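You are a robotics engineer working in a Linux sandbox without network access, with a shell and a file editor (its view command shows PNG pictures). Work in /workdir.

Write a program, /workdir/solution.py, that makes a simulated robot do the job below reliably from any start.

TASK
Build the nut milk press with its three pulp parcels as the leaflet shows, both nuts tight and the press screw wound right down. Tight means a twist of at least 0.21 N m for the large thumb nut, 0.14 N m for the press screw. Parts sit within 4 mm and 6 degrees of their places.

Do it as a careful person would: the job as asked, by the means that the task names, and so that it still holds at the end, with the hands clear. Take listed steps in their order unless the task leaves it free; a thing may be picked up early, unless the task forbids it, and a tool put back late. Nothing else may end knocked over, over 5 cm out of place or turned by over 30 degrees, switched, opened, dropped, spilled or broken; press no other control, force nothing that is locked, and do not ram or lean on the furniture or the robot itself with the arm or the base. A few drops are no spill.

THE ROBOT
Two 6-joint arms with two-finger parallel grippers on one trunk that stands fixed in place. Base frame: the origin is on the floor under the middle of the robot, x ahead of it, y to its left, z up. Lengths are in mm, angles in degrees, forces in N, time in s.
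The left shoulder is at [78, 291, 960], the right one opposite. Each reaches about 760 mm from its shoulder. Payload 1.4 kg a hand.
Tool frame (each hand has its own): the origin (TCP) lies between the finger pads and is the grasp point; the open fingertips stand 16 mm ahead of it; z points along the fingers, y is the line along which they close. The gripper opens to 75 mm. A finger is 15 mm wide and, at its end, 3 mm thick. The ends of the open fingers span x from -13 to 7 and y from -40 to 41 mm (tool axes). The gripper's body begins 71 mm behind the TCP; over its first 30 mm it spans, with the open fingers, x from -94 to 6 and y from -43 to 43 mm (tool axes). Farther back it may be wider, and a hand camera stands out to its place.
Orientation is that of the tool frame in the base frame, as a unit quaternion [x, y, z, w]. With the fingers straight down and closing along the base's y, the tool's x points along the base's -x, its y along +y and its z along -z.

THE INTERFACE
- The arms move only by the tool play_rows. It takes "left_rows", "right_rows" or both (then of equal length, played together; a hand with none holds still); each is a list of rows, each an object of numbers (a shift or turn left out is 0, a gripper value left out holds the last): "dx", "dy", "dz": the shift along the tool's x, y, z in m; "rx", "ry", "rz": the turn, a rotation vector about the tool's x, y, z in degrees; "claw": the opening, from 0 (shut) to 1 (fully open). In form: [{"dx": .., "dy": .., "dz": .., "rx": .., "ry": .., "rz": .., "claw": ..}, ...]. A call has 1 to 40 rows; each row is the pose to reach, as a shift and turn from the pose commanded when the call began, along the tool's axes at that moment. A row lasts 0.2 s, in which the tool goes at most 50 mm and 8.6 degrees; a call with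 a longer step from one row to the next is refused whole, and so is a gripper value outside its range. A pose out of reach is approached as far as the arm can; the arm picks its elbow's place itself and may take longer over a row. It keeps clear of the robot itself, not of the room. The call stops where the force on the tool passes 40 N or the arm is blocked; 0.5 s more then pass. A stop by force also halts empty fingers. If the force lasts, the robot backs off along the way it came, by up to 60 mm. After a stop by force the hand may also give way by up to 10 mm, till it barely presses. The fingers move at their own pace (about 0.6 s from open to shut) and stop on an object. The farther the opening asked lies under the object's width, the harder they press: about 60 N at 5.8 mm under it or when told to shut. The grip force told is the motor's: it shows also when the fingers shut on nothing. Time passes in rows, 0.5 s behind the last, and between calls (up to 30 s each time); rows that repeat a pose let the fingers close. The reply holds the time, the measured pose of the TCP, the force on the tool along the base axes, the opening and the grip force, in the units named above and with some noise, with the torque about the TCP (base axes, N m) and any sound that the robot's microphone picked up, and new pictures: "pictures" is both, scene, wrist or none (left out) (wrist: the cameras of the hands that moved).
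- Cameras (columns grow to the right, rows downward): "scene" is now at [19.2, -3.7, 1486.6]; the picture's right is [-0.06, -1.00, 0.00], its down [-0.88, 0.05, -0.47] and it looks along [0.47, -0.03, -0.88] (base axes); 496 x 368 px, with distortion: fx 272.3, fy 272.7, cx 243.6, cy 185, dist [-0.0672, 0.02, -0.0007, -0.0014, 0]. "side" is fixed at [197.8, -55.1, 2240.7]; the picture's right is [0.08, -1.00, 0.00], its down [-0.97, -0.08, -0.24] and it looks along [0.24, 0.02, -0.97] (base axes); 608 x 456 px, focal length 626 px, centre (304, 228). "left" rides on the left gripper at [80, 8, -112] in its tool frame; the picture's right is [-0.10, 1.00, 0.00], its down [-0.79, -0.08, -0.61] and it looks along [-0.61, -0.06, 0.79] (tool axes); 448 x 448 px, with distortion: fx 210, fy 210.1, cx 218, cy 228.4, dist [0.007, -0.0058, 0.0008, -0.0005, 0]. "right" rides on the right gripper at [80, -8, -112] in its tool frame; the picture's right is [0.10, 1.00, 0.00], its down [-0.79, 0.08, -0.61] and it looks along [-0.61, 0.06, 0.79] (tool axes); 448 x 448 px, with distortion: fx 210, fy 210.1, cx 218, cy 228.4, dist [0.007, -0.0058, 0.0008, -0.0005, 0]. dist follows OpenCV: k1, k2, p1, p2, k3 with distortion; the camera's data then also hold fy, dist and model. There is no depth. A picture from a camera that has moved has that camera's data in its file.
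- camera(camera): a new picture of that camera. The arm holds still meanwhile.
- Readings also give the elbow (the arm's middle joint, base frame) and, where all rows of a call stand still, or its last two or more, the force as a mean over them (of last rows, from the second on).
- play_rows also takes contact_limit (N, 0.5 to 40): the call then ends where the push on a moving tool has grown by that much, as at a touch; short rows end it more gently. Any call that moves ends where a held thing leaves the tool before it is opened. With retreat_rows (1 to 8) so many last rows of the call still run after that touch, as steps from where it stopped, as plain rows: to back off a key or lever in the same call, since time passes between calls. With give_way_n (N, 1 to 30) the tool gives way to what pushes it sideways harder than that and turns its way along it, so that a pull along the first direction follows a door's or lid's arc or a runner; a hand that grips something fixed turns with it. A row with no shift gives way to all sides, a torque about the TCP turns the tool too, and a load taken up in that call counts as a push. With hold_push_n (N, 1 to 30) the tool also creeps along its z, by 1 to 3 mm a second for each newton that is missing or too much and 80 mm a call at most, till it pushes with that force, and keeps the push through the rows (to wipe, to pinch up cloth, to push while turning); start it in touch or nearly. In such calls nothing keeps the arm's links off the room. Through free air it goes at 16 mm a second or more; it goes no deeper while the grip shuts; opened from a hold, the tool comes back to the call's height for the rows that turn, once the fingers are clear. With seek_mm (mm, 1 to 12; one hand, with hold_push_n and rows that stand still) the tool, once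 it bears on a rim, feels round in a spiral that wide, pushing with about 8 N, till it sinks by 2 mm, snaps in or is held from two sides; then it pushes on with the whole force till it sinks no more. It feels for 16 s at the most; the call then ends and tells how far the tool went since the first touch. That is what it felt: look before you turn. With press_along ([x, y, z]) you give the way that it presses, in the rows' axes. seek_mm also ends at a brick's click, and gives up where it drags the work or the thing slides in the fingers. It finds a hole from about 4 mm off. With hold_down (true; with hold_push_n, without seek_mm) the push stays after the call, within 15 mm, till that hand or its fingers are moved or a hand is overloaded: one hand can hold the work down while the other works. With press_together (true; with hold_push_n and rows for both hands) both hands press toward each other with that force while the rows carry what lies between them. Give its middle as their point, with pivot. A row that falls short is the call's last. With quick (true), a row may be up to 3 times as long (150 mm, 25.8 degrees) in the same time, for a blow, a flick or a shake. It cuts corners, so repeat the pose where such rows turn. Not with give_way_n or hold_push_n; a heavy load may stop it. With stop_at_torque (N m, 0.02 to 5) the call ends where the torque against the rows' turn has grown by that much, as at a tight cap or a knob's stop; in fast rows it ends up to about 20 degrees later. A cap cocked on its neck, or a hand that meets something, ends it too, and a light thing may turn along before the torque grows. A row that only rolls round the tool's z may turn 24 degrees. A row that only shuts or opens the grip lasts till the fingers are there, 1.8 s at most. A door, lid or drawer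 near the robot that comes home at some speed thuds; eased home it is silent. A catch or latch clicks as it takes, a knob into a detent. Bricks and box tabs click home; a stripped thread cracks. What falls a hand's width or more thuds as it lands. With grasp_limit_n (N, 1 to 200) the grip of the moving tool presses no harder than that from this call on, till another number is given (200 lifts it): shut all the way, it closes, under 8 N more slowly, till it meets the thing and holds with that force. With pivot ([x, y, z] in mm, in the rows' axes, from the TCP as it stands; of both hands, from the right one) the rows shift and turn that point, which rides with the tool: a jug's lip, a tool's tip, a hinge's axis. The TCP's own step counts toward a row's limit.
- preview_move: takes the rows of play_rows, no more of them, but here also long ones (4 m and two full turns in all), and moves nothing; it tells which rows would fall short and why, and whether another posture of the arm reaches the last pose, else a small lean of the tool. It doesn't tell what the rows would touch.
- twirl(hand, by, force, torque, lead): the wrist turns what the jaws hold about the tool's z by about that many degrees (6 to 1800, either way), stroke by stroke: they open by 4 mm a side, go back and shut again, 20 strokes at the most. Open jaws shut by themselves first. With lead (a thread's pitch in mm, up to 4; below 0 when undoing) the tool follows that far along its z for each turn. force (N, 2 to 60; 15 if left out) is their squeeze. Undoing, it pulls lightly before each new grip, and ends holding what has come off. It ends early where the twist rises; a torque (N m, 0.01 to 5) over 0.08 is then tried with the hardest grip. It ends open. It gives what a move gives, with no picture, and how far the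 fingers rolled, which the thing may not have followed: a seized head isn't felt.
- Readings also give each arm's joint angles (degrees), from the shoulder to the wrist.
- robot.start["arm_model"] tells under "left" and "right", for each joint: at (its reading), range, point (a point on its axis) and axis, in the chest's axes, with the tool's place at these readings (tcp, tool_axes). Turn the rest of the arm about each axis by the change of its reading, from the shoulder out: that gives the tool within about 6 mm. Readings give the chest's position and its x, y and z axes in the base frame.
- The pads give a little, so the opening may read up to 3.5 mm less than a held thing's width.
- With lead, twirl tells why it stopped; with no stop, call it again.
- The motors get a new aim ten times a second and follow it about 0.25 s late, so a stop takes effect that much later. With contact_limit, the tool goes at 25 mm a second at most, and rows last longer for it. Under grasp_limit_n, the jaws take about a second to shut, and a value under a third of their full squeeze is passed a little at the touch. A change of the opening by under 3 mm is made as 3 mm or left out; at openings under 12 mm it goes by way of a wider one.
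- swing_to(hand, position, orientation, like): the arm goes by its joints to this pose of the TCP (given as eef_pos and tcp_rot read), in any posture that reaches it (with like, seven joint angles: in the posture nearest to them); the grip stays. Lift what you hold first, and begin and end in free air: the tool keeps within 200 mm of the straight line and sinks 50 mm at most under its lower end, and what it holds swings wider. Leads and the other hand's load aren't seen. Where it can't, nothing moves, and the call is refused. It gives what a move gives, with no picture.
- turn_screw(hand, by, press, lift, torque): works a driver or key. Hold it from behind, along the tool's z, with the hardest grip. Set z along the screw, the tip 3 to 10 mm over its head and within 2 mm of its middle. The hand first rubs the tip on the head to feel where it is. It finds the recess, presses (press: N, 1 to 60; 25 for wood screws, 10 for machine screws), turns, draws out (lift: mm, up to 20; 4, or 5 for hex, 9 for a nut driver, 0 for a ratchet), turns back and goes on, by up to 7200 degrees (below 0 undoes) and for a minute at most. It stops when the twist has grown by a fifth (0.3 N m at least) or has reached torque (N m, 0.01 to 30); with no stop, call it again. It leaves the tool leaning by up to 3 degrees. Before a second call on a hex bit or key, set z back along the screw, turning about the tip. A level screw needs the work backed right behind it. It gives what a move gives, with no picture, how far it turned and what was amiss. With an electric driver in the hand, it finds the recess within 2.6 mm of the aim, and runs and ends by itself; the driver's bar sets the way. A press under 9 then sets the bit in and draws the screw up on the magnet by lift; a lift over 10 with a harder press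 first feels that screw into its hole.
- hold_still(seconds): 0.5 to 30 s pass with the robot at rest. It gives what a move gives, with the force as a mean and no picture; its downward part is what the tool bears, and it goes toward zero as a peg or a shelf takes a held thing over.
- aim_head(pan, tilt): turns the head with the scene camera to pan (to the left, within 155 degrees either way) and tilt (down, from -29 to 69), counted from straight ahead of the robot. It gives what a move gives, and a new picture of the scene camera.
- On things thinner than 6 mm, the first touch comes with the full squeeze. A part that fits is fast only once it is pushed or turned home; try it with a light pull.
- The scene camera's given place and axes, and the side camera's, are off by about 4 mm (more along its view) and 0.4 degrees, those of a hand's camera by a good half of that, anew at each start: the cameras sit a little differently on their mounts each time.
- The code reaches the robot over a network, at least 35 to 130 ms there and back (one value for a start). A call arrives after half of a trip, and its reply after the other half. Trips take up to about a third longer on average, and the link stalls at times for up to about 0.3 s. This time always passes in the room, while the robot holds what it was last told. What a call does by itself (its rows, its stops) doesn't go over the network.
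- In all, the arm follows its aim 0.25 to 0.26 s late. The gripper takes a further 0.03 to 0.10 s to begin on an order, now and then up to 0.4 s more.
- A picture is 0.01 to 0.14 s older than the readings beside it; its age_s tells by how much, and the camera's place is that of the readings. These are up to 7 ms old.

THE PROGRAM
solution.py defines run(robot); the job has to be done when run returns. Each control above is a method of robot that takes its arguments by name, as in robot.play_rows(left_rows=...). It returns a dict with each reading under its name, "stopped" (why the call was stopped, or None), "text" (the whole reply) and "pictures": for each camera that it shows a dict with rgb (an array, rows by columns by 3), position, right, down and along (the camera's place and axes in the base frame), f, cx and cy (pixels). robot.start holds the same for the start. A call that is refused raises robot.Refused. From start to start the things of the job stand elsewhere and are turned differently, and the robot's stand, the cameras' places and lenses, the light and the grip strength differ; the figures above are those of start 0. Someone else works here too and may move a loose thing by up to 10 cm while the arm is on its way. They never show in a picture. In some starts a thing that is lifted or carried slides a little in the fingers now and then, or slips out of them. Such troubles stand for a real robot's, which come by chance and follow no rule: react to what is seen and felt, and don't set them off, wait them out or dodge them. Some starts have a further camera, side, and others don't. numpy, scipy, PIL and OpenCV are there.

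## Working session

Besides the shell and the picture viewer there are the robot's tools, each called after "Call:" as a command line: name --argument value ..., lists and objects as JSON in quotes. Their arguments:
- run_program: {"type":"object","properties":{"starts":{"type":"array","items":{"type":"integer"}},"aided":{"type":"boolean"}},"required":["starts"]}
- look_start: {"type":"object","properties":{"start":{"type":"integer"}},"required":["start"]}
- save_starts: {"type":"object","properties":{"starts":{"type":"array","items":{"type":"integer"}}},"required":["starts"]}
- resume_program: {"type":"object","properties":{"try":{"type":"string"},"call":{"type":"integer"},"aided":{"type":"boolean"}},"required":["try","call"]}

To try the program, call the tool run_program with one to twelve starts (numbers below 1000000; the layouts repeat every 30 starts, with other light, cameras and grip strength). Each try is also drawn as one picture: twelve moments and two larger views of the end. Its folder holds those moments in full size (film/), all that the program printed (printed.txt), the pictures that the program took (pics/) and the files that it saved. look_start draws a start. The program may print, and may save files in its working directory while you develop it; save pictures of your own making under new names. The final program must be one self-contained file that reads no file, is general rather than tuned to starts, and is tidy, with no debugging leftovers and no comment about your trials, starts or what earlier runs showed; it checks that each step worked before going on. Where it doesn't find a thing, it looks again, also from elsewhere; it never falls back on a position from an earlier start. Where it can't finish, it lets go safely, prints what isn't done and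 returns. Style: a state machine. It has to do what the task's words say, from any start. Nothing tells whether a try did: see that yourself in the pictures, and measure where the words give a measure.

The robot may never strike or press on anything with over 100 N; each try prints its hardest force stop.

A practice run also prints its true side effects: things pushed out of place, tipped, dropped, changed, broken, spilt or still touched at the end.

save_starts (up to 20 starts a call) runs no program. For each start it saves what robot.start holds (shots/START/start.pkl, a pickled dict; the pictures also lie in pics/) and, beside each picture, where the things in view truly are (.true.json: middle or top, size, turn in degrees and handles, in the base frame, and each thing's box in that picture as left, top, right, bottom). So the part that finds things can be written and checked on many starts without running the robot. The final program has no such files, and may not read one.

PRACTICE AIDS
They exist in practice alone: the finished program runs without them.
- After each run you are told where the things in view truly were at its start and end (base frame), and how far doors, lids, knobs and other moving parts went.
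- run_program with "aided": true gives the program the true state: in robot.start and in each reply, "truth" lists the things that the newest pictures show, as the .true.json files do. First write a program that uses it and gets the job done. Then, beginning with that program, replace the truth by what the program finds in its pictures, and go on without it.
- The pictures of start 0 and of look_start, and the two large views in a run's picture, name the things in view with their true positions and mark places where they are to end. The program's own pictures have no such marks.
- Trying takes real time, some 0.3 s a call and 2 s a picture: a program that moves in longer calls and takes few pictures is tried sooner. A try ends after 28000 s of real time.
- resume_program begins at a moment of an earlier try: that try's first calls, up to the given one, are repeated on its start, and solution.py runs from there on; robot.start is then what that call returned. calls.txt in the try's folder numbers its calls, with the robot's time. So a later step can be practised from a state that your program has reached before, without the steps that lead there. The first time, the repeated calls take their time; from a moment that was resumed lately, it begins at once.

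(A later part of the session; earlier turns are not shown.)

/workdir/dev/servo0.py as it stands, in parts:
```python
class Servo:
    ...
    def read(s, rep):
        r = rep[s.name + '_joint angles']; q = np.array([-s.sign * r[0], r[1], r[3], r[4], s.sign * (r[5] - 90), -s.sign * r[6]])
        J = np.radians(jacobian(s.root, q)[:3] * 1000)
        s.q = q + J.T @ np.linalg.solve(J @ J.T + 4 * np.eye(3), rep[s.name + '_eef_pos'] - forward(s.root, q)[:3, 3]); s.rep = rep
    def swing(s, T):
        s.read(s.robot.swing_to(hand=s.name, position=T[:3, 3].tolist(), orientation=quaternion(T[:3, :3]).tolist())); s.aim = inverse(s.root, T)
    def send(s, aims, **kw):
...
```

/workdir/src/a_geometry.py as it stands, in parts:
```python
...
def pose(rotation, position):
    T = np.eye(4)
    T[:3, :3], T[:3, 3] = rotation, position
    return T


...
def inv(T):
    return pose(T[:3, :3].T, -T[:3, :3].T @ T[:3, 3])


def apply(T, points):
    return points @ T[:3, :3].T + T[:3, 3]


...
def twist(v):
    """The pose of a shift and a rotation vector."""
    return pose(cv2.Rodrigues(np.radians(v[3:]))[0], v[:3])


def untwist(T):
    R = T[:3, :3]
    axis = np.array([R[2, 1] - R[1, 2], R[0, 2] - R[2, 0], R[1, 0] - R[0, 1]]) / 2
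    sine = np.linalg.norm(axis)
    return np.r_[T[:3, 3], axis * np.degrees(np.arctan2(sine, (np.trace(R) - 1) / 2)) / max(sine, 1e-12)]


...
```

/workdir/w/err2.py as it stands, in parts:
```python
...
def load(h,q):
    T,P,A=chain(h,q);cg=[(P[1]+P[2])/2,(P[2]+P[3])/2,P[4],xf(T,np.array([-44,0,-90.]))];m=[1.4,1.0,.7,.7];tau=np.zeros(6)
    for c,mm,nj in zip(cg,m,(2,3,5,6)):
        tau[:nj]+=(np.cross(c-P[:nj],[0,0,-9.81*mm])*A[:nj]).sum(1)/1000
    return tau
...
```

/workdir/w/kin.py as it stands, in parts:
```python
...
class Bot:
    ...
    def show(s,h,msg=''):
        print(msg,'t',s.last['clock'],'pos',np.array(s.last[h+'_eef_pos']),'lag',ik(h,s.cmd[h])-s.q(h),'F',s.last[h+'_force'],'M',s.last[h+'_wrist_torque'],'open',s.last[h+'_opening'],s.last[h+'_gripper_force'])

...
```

View /workdir/w/a.png

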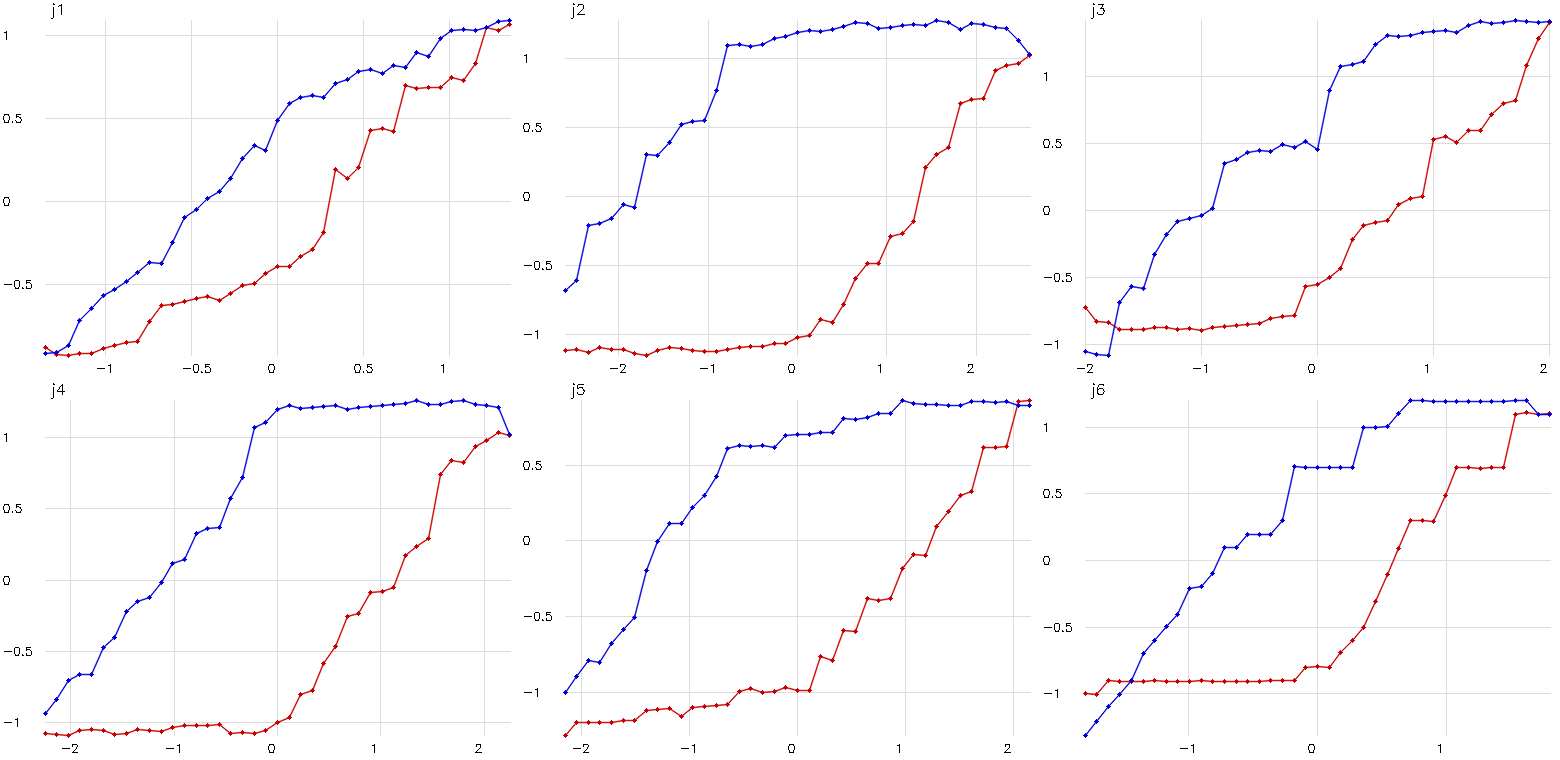

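```bash
cd /workdir
cat > src/c_shapes.py <<'E'


# ------------------------------------------------------------------ shapes of the parts and of the hand

class Shape:
    """Boxes and upright tubes, with points along their edges. The origin is under the middle."""
    SPACING = 3.0

    def __init__(self, period=180.0):
        self.period = period                      # the turn after which it looks the same; 0 if round
        self.boxes, self.tubes = [], []
        self.points, self.tangents = np.zeros((0, 3)), np.zeros((0, 3))
        self.flanks = np.zeros((0, 4))

    def line(self, a, b):
        a, b = np.array(a, float), np.array(b, float)
        length = np.linalg.norm(b - a)
        n = max(2, int(length / self.SPACING))
        self.points = np.vstack([self.points, a + np.outer((np.arange(n) + 0.5) / n, b - a)])
        self.tangents = np.vstack([self.tangents, np.tile((b - a) / length, (n, 1))])
        return self

    def path(self, corners, z):
        for a, b in zip(corners, corners[1:]):
            self.line((*a, z), (*b, z))
        return self

    def circle(self, x, y, z, radius):
        a = np.linspace(0, 2 * np.pi, max(16, int(2 * np.pi * radius / self.SPACING)), endpoint=False)
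        self.points = np.vstack([self.points, np.c_[x + radius * np.cos(a), y + radius * np.sin(a), z + 0 * a]])
        self.tangents = np.vstack([self.tangents, np.c_[-np.sin(a), np.cos(a), 0 * a]])
        return self

    def solid(self, *bounds):
        self.boxes.append(np.array(bounds, float).reshape(3, 2))
        return self

    def box(self, y, length, width, low, high, foot=True):
        corners = [(i * length / 2, y + j * width / 2) for i, j in ((-1, -1), (1, -1), (1, 1), (-1, 1))]
        for z in (high, low)[:1 + foot]:
            self.path(corners + corners[:1], z)
        if high - low > 30:
            for corner in corners:
                self.line((*corner, low), (*corner, high))
        return self.solid(-length / 2, length / 2, y - width / 2, y + width / 2, low, high)

    def tube(self, x, y, inner, outer, low, high, foot=True, top=True):
        for radius, z, drawn in ((outer, high, top), (inner, high, top and inner), (outer, low, foot)):
            if drawn:
                self.circle(x, y, z, radius)
        for z in np.arange(low + 2, high - 1.9, self.SPACING) if high - low > 5 else ():
            self.flanks = np.vstack([self.flanks, (x, y, z, outer)])
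        self.tubes.append((x, y, inner, outer, low, high))
        return self

    def edges(self, eye):
        """Edge points and their directions, with the outlines of the tubes as seen from eye."""
        middle, radius = self.flanks[:, :3], self.flanks[:, 3:]
        toward = (eye - middle) * (1, 1, 0)
        far = np.linalg.norm(toward, axis=1, keepdims=True)
        cosine = np.minimum(radius / far, 1)
        front = middle + radius * cosine * toward / far
        aside = radius * np.sqrt(1 - cosine ** 2) * toward[:, [1, 0, 2]] * (-1, 1, 0) / far
        return (np.vstack([self.points, front + aside, front - aside]),
                np.vstack([self.tangents, np.tile((0, 0, 1.0), (2 * len(middle), 1))]))

    def hides(self, eye, points, skin=0.25):
        rays = points - eye
        rays[np.abs(rays) < 1e-9] = 1e-9
        hidden = np.zeros(len(points), bool)
        for box in self.boxes:
            a, b = (box[:, 0] + skin - eye) / rays, (box[:, 1] - skin - eye) / rays
            hidden |= np.maximum(np.minimum(a, b).max(1), 0) < np.minimum(np.maximum(a, b).min(1), 1)
        for x, y, inner, outer, low, high in self.tubes:
            a, b = (low + skin - eye[2]) / rays[:, 2], (high - skin - eye[2]) / rays[:, 2]
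            first, last = np.maximum(np.minimum(a, b), 0), np.minimum(np.maximum(a, b), 1)
            off, run = eye[:2] - (x, y), rays[:, :2]
            nearest = np.clip(-(run @ off) / (run ** 2).sum(1), first, last)
            r = [np.linalg.norm(off + t[:, None] * run, axis=1) for t in (nearest, first, last)]
            hidden |= (first < last) & (r[0] < outer - skin) & (np.maximum(r[1], r[2]) > inner + skin * (inner > 0))
        return hidden

    @property
    def size(self):
        return self.points.max(0) - self.points.min(0) * (1, 1, 0)


POST_X, POST_Y, RING_Y = 97.0, 28.0, -60.0
SHOULDER_Z, STUD_Z = 178.0, 212.0
DIM = dict(pl=14, pw=158, pd=112, ph=68, ri=29, ro=32, rh=18, pr=7, sr=4, hr=8.25, slat=2.4, slx=79, bt=11, bri=19.5, bro=22.5,
           gh=4.4, gro=11, gri=5.6, panw=2, spw=20, sph=11, sv1=24.4, svi=25.3, svi2=21.6, coli=4.4, nuti=4.4, nutr=14.7, nutz=5.8, nutb=9,
           kr=22, kz=35, kh=50, shr=5, pcl=100, pcw=52, pch=14.5, py=28, ry=-60, px=97, sh=178, cupi=25)


def make_shapes(dim=DIM):
    class d: pass
    d = d(); d.__dict__.update(dim)
    base = Shape(360).box(0, 240, 195, 0, d.pl).box(d.py, d.pw, d.pd, d.pl, d.ph).tube(0, d.ry, d.ri, d.ro, d.pl, d.rh, foot=False)
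    rack = Shape().box(0, 226, 56, 0, 8)
    short = Shape().box(0, 128, 56, 0, 10)
    board = Shape().box(0, 226, 56, 0, d.bt).tube(0, 0, d.bri, d.bro, d.bt, 16, foot=False)
    bar = Shape().box(0, 232, 34, 0, 14).circle(0, 0, 14, d.gro).circle(0, 0, 14, d.gri)
    for x in (-d.px, d.px):
        base.tube(x, d.py, 0, d.pr, d.pl, d.sh, foot=False).tube(x, d.py, 0, d.sr, d.sh, STUD_Z - 2, foot=False, top=False)
        rack.circle(x, 0, 8, d.hr)
        board.circle(x, 0, d.bt, d.hr)
        bar.circle(x, 0, 14, d.gh)
    pan = Shape(360).solid(-70, 70, -48, 48, 0, 2).solid(-70, 70, 46, 48, 0, 17).solid(-10, 10, -84, -48, 0, 2)
    s = d.spw / 2
    for side in (-1, 1):
        for inset in (0, d.panw):
            x, y = side * (70 - inset), 48 - inset
            pan.path([(side * s, -y), (x, -y), (x, y), (0, y)], 17)
            pan.line((side * (s - inset), -48, d.sph), (side * (s - inset), -84, d.sph))
        pan.path([(0, -84), (side * s, -84), (side * s, -48), (side * 70, -48), (side * 70, 48), (0, 48)], 0)
        pan.solid(*sorted((side * 68, side * 70)), -48, 48, 0, 17).solid(*sorted((side * 10, side * 70)), -48, -46, 0, 17)
        pan.solid(*sorted((side * 8, side * 10)), -84, -48, 0, 11)
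    return {
        'base': base, 'pan': pan, 'rack': rack, 'short rack': short, 'board': board, 'bar': bar,
        'parcel': Shape().box(0, d.pcl, d.pcw, 1.5, d.pch),
        'block': Shape(0).tube(0, 0, 0, 18, 0, 16),
        'cup': Shape(0).tube(0, 0, d.cupi, 27.5, 0, 36),
        'sieve': Shape(0).tube(0, 0, d.svi, 28.5, 12, 24).tube(0, 0, d.svi2, d.sv1, 0, 12, top=False).circle(0, 0, 12, d.svi2),
        'collar': Shape(0).tube(0, 0, d.coli, 11, 0, 8),
        'nut': Shape(0).tube(0, 0, d.nuti, d.nutr, d.nutz, 15).tube(0, 0, 0, d.nutb, 0, d.nutz, top=False),
        'screw': Shape(0).tube(0, 0, 0, d.kr, d.kz, d.kh).tube(0, 0, 0, d.shr, 0, d.kz, top=False),
        'holder': Shape(0).tube(0, 0, 6.5, 19, 0, 24),
    }


SHAPES = make_shapes()

# Cross-sections of a finger, from its tip back: z, least x, greatest x, thickness.
FINGER = np.array([[16, -6, 4, 3], [-3, -23, 5, 6], [-11, -31, 5.3, 8], [-25, -44, 6, 15], [-41, -64, 7, 23],
                   [-52, -94, 7, 27], [-68, -94, 7, 28]], float)
# Least and greatest x, y and z of the rails and of the motor behind them.
PALM = np.array([[[-94, 8], [-47, 47], [-102, -67]], [[-75, -14], [-31, 31], [-200, -102]]], float)


def finger_pieces(opening, finger=FINGER):
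    """The corners of the convex pieces that make up both fingers."""
    return [np.array([(x, side * (opening / 2 + y), z) for z, x0, x1, thick in finger[i:i + 2]
                      for x in (x0, x1) for y in (0, thick)])
            for side in (-1, 1) for i in range(len(finger) - 1)]


def finger_outline(opening, finger=FINGER):
    """The edges that the hand's own camera sees of the open fingers."""
    shape = Shape()
    for side in (-1, 1):
        inner = [(x0, side * opening / 2, z) for z, x0, _, _ in finger[:4]]
        outer = [(x1, side * (opening / 2 + thick), z) for z, _, x1, thick in finger[:5]]
        tip = (finger[0, 2], side * opening / 2, finger[0, 0])
        corners = inner[::-1] + [tip] + outer
        for a, b in zip(corners, corners[1:]):
            shape.line(a, b)
    return shape


def box_corners(box):
    return np.array([(x, y, z) for x in box[0] for y in box[1] for z in box[2]])


def camera_mount(side):
    right, along = np.array([-0.0979 * side, 0.9952, 0]), np.array([-0.6082, -0.0598 * side, 0.7915])
    return pose(np.array([right, np.cross(along, right), along]).T, (79.6, 8.0 * side, -111.9))
E
cat > src/d_view.py <<'E'


# ------------------------------------------------------------------ pictures

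class View:
    """A picture, its lens and the pose of the camera that took it."""

    def __init__(self, picture):
        self.rgb = picture['rgb']
        self.focal = np.array([picture['f'], picture.get('fy', picture['f'])])
        self.centre = np.array([picture['cx'], picture['cy']])
        self.lens = np.array(picture.get('dist', np.zeros(5)), float)
        u, _, v = np.linalg.svd(np.array([picture['right'], picture['down'], picture['along']]).T)
        self.T = pose(u @ v, picture['position'])
        self.smooth = cv2.GaussianBlur(self.rgb.astype(np.float32), (0, 0), 0.7)
        self.free = np.pad(np.ones(np.subtract(self.rgb.shape[:2], 4), np.uint8), 2)

    def project(self, points):
        """Pixels of points given in the camera's frame."""
        z = np.maximum(points[:, 2], 1.0)
        x, y = points[:, 0] / z, points[:, 1] / z
        r = np.minimum(x * x + y * y, 3)
        k1, k2, p1, p2, _ = self.lens
        k = 1 + r * (k1 + r * k2)
        return np.c_[x * k + 2 * p1 * x * y + p2 * (r + 2 * x * x),
                     y * k + p1 * (r + 2 * y * y) + 2 * p2 * x * y] * self.focal + self.centre

    def pixels(self, points):
        return self.project(apply(inv(self.T), points))

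    def blank(self, pieces, margin):
        """Marks the convex pieces, given in the camera's frame, as hiding the scene."""
        mask = np.zeros_like(self.free)
        for corners in pieces:
            if (corners[:, 2] > 0).any():
                uv = np.clip(self.project(corners), -4000, 4000)
                cv2.fillConvexPoly(mask, cv2.convexHull(np.round(uv).astype(np.int32)), 1)
        self.free[cv2.dilate(mask, np.ones((2 * margin + 1,) * 2)) > 0] = 0

    def shows(self, uv):
        i = np.clip(np.round(uv), 0, np.array(self.free.shape[::-1]) - 1).astype(int)
        return self.free[i[..., 1], i[..., 0]] > 0

    def colours(self, uv):
        uv = uv.astype(np.float32)
        return cv2.remap(self.smooth, uv[..., 0], uv[..., 1], cv2.INTER_LINEAR, borderMode=cv2.BORDER_REPLICATE)

    def edges_across(self, uv, normals, reach, masked=True):
        """Offsets and strengths (0 to 1) of the edges met along each normal, in steps of half a pixel."""
        steps = np.arange(-reach - 1, reach + 1.01, 0.5)
        line = uv[:, None] + steps[None, :, None] * normals[:, None]
        along = (normals[:, ::-1] * (-1, 1))[:, None]
        profile = sum(self.colours(line + k * along) for k in (-1, 0, 1)) / 3
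        slope = np.linalg.norm(profile[:, 2:] - profile[:, :-2], axis=2)
        before, here, after = slope[:, :-2], slope[:, 1:-1], slope[:, 2:]
        peak = (here > before) & (here >= after)
        if masked:
            peak &= self.shows(line[:, 2:-2])
        offsets = steps[2:-2] + 0.25 * np.clip((before - after) / np.minimum(before + after - 2 * here, -1e-6), -1, 1)
        faint = 0.36 * (profile[:, 2:-2].mean(2) + 10)
        return offsets, peak * here ** 2 / (here ** 2 + faint)


class Edges:
    """The edge points of one shape that a view should show."""

    def __init__(self, view, shape, T, blockers=(), masked=True):
        self.view, self.masked = view, masked
        local = inv(view.T) @ T
        points, tangents = shape.edges(inv(local)[:3, 3])
        seen = apply(local, points)
        uv = view.project(seen)
        step = view.project(apply(local, points + 0.5 * tangents)) - uv
        length = np.linalg.norm(step, axis=1)
        scale = view.focal[0] / np.maximum(seen[:, 2], 1)
        self.scale = np.median(scale)
        keep = (seen[:, 2] > 25) & (length > 0.12 * scale) & (view.shows(uv) | (not masked))
        keep &= np.arange(len(points)) % max(1, min(int(1.3 / self.scale), len(points) // 60)) == 0
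        index = np.nonzero(keep)[0]
        for other, U in blockers:
            if len(index):
                index = index[~other.hides(apply(inv(U), view.T[:3, 3]), apply(inv(U) @ T, points[index]))]
        self.index, self.points = index, points[index]
        self.normals = (step[index] / length[index, None])[:, ::-1] * (-1, 1)

    def __len__(self):
        return len(self.index)

    def linearise(self, local):
        """Pixels at this pose in the camera's frame, and how twists of the camera and of the shape move them."""
        seen = apply(local, self.points)
        n, z = self.normals * self.view.focal, seen[:, 2]
        pull = np.c_[n, -(n * seen[:, :2]).sum(1) / z] / z[:, None]
        own = pull @ local[:3, :3]
        return (self.view.project(seen), -np.c_[pull, np.radians(np.cross(seen, pull))],
                np.c_[own, np.radians(np.cross(self.points, own))])

    def match(self, uv, spread):
        """For each point, the offset to the picture's edge and the trust in it."""
        offsets, strength = self.view.edges_across(uv, self.normals, int(2.5 * spread) + 1, self.masked)
        weight = strength * np.exp(-0.5 * (offsets / spread) ** 2)
        total = weight.sum(1)
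        return (weight * offsets).sum(1) / (total + 1e-9), total / (total + 0.15)


def best_shift(view, uv, normals, moves, covariance):
    """Grid search over the three directions that are least known, for the twist that lays points on edges."""
    values, vectors = np.linalg.eigh(covariance)
    root = vectors * np.sqrt(np.maximum(values, 0))
    _, sizes, turn = np.linalg.svd(moves @ root, full_matrices=False)
    sizes = sizes[:3] / np.sqrt(len(uv))
    if sizes[0] < 0.7:
        return np.zeros(len(covariance))
    step = max(0.8, (np.prod(np.maximum(5 * sizes, 1)) / 6000) ** (1 / 3))
    grid = np.array(np.meshgrid(*[np.arange(-int(2.6 * s / step), int(2.6 * s / step) + 1) * step / max(s, 1e-6)
                                  for s in sizes])).reshape(3, -1).T
    twists = grid @ (root @ turn[:3].T).T
    some = slice(None, None, len(uv) // 400 + 1)
    shifts = twists @ moves[some].T
    reach = int(min(np.abs(shifts).max(), 70)) + 3
    _, strength = view.edges_across(uv[some], normals[some], reach)
    width = 2 * max(step, 1.0)
    nearness = cv2.dilate(strength.astype(np.float32), np.ones((1, 2 * int(width / 2) + 1)))
    nearness = cv2.GaussianBlur(nearness, (2 * int(2 * width) + 1, 1), width * 0.6)
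    columns = np.clip(np.round(2 * (shifts + reach)), 0, nearness.shape[1] - 1).astype(int)
    score = nearness[np.arange(len(nearness)), columns].mean(1)
    return twists[np.argmax(score - 0.006 * (grid ** 2).sum(1))]
E
cat > dev/fing.py <<'E'
import sys;sys.path.insert(0,'/workdir/dev')
exec(''.join(open(f'/workdir/src/{f}.py').read() for f in ('a_geometry','b_kinematics','c_shapes','d_view')))
import pickle;from plot import *
np.set_printoptions(precision=2,suppress=True,linewidth=200)
V=[];CC=[]
for s in range(30):
    st=pickle.load(open(f'/workdir/shots/{s}/start.pkl','rb'))
    for h,g in(('left',1),('right',-1)):
        v=View(st['pictures'][h]);a=st['arm_model'][h];ax=np.array(a['tool_axes']).T;C=np.array(st['chest axes']).T
        from scipy.spatial.transform import Rotation as R
        T=pose(R.from_quat(st[h+'_tcp_rot']).as_matrix(),st[h+'_eef_pos']);CC.append(untwist(inv(camera_mount(g))@inv(T)@v.T))
        v.g=g;v.x=np.zeros(6);V.append(v)
print(np.mean(CC[::2],0),np.mean(CC[1::2],0),np.std(CC,0))
F=FINGER.copy();keys=[(0,1),(0,2),(0,3),(1,1),(1,3),(2,1),(2,3),(3,1),(3,3),(4,3)]
Pm=np.diag([2.5]*3+[.25]*3)**2
for it,sp in enumerate((3,3,2,2,1.5,1.5,1,1,1,.8,.8)):
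    S=finger_outline(75,F);Sk=[]
    for k in keys: G=F.copy();G[k]+=1e-4;Sk.append(finger_outline(75,G))
    N=6*len(V)+len(keys);H=np.zeros((N,N));B=np.zeros(N);Q=[]
    for i,v in enumerate(V):
        v.T=camera_mount(v.g)@twist(v.x);e=Edges(v,S,np.eye(4),masked=False);uv,Jc,_=e.linearise(inv(v.T))
        if it==0: v.x=best_shift(v,uv,e.normals,Jc,Pm);continue
        r,w=e.match(uv,sp);Q.append(w.mean())
        J=np.c_[Jc,np.array([((v.pixels(s.points[e.index])-uv)*e.normals).sum(1)/1e-4 for s in Sk]).T];idx=list(range(6*i,6*i+6))+list(range(N-len(keys),N))
        H[np.ix_(idx,idx)]+=J.T@(J*w[:,None]);B[idx]+=J.T@(w*r)
        H[6*i:6*i+6,6*i:6*i+6]+=np.linalg.inv(Pm);B[6*i:6*i+6]-=np.linalg.inv(Pm)@v.x
    if it==0: continue
    x=np.linalg.solve(H+np.eye(N)*.1,B)
    for i,v in enumerate(V): v.x=v.x+x[6*i:6*i+6]
    for k,d in zip(keys,x[-len(keys):]): F[k]+=d
    print(sp,np.mean(Q).round(2),np.min(Q).round(2))
print(F);X=np.array([v.x for v in V]);print(X.mean(0),X.std(0))
ims=[]
for v in V[:6]:
    z=3;im=cv2.resize((255*(v.rgb[180:300,100:340]/255.)**.6).astype(np.uint8),None,fx=z,fy=z,interpolation=cv2.INTER_CUBIC)
    for p in v.pixels(finger_outline(75,F).points): cv2.circle(im,tuple(np.round(((p-(100,180)+.5)*z-.5)*16).astype(int)),16,(255,0,0),-1,cv2.LINE_AA,4)
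    ims.append(im)
grid(ims[:4],2)
E
python dev/fing.py
```

```text
[-0.2  -0.04  0.17 -0.07  0.01 -0.02] [ 0.2   0.17 -0.1  -0.08 -0.01  0.01] [0.38 0.34 0.28 0.06 0.07 0.06]
3 0.86 0.83
2 0.84 0.79
2 0.85 0.8
1.5 0.83 0.74
1.5 0.83 0.75
1 0.81 0.66
1 0.81 0.66
1 0.81 0.66
0.8 0.8 0.62
0.8 0.81 0.63
[[ 16.    -5.8    5.7    2.76]
 [ -3.   -21.47   5.     6.64]
 [-11.   -26.04   5.3    8.17]
 [-25.   -35.14   6.    12.82]
 [-41.   -64.     7.    19.99]
 [-52.   -94.     7.    27.  ]
 [-68.   -94.     7.    28.  ]]
[ 0.3  -0.03  0.53 -0.01  0.01 -0.  ] [1.32 1.62 2.32 0.07 0.05 0.11]
```

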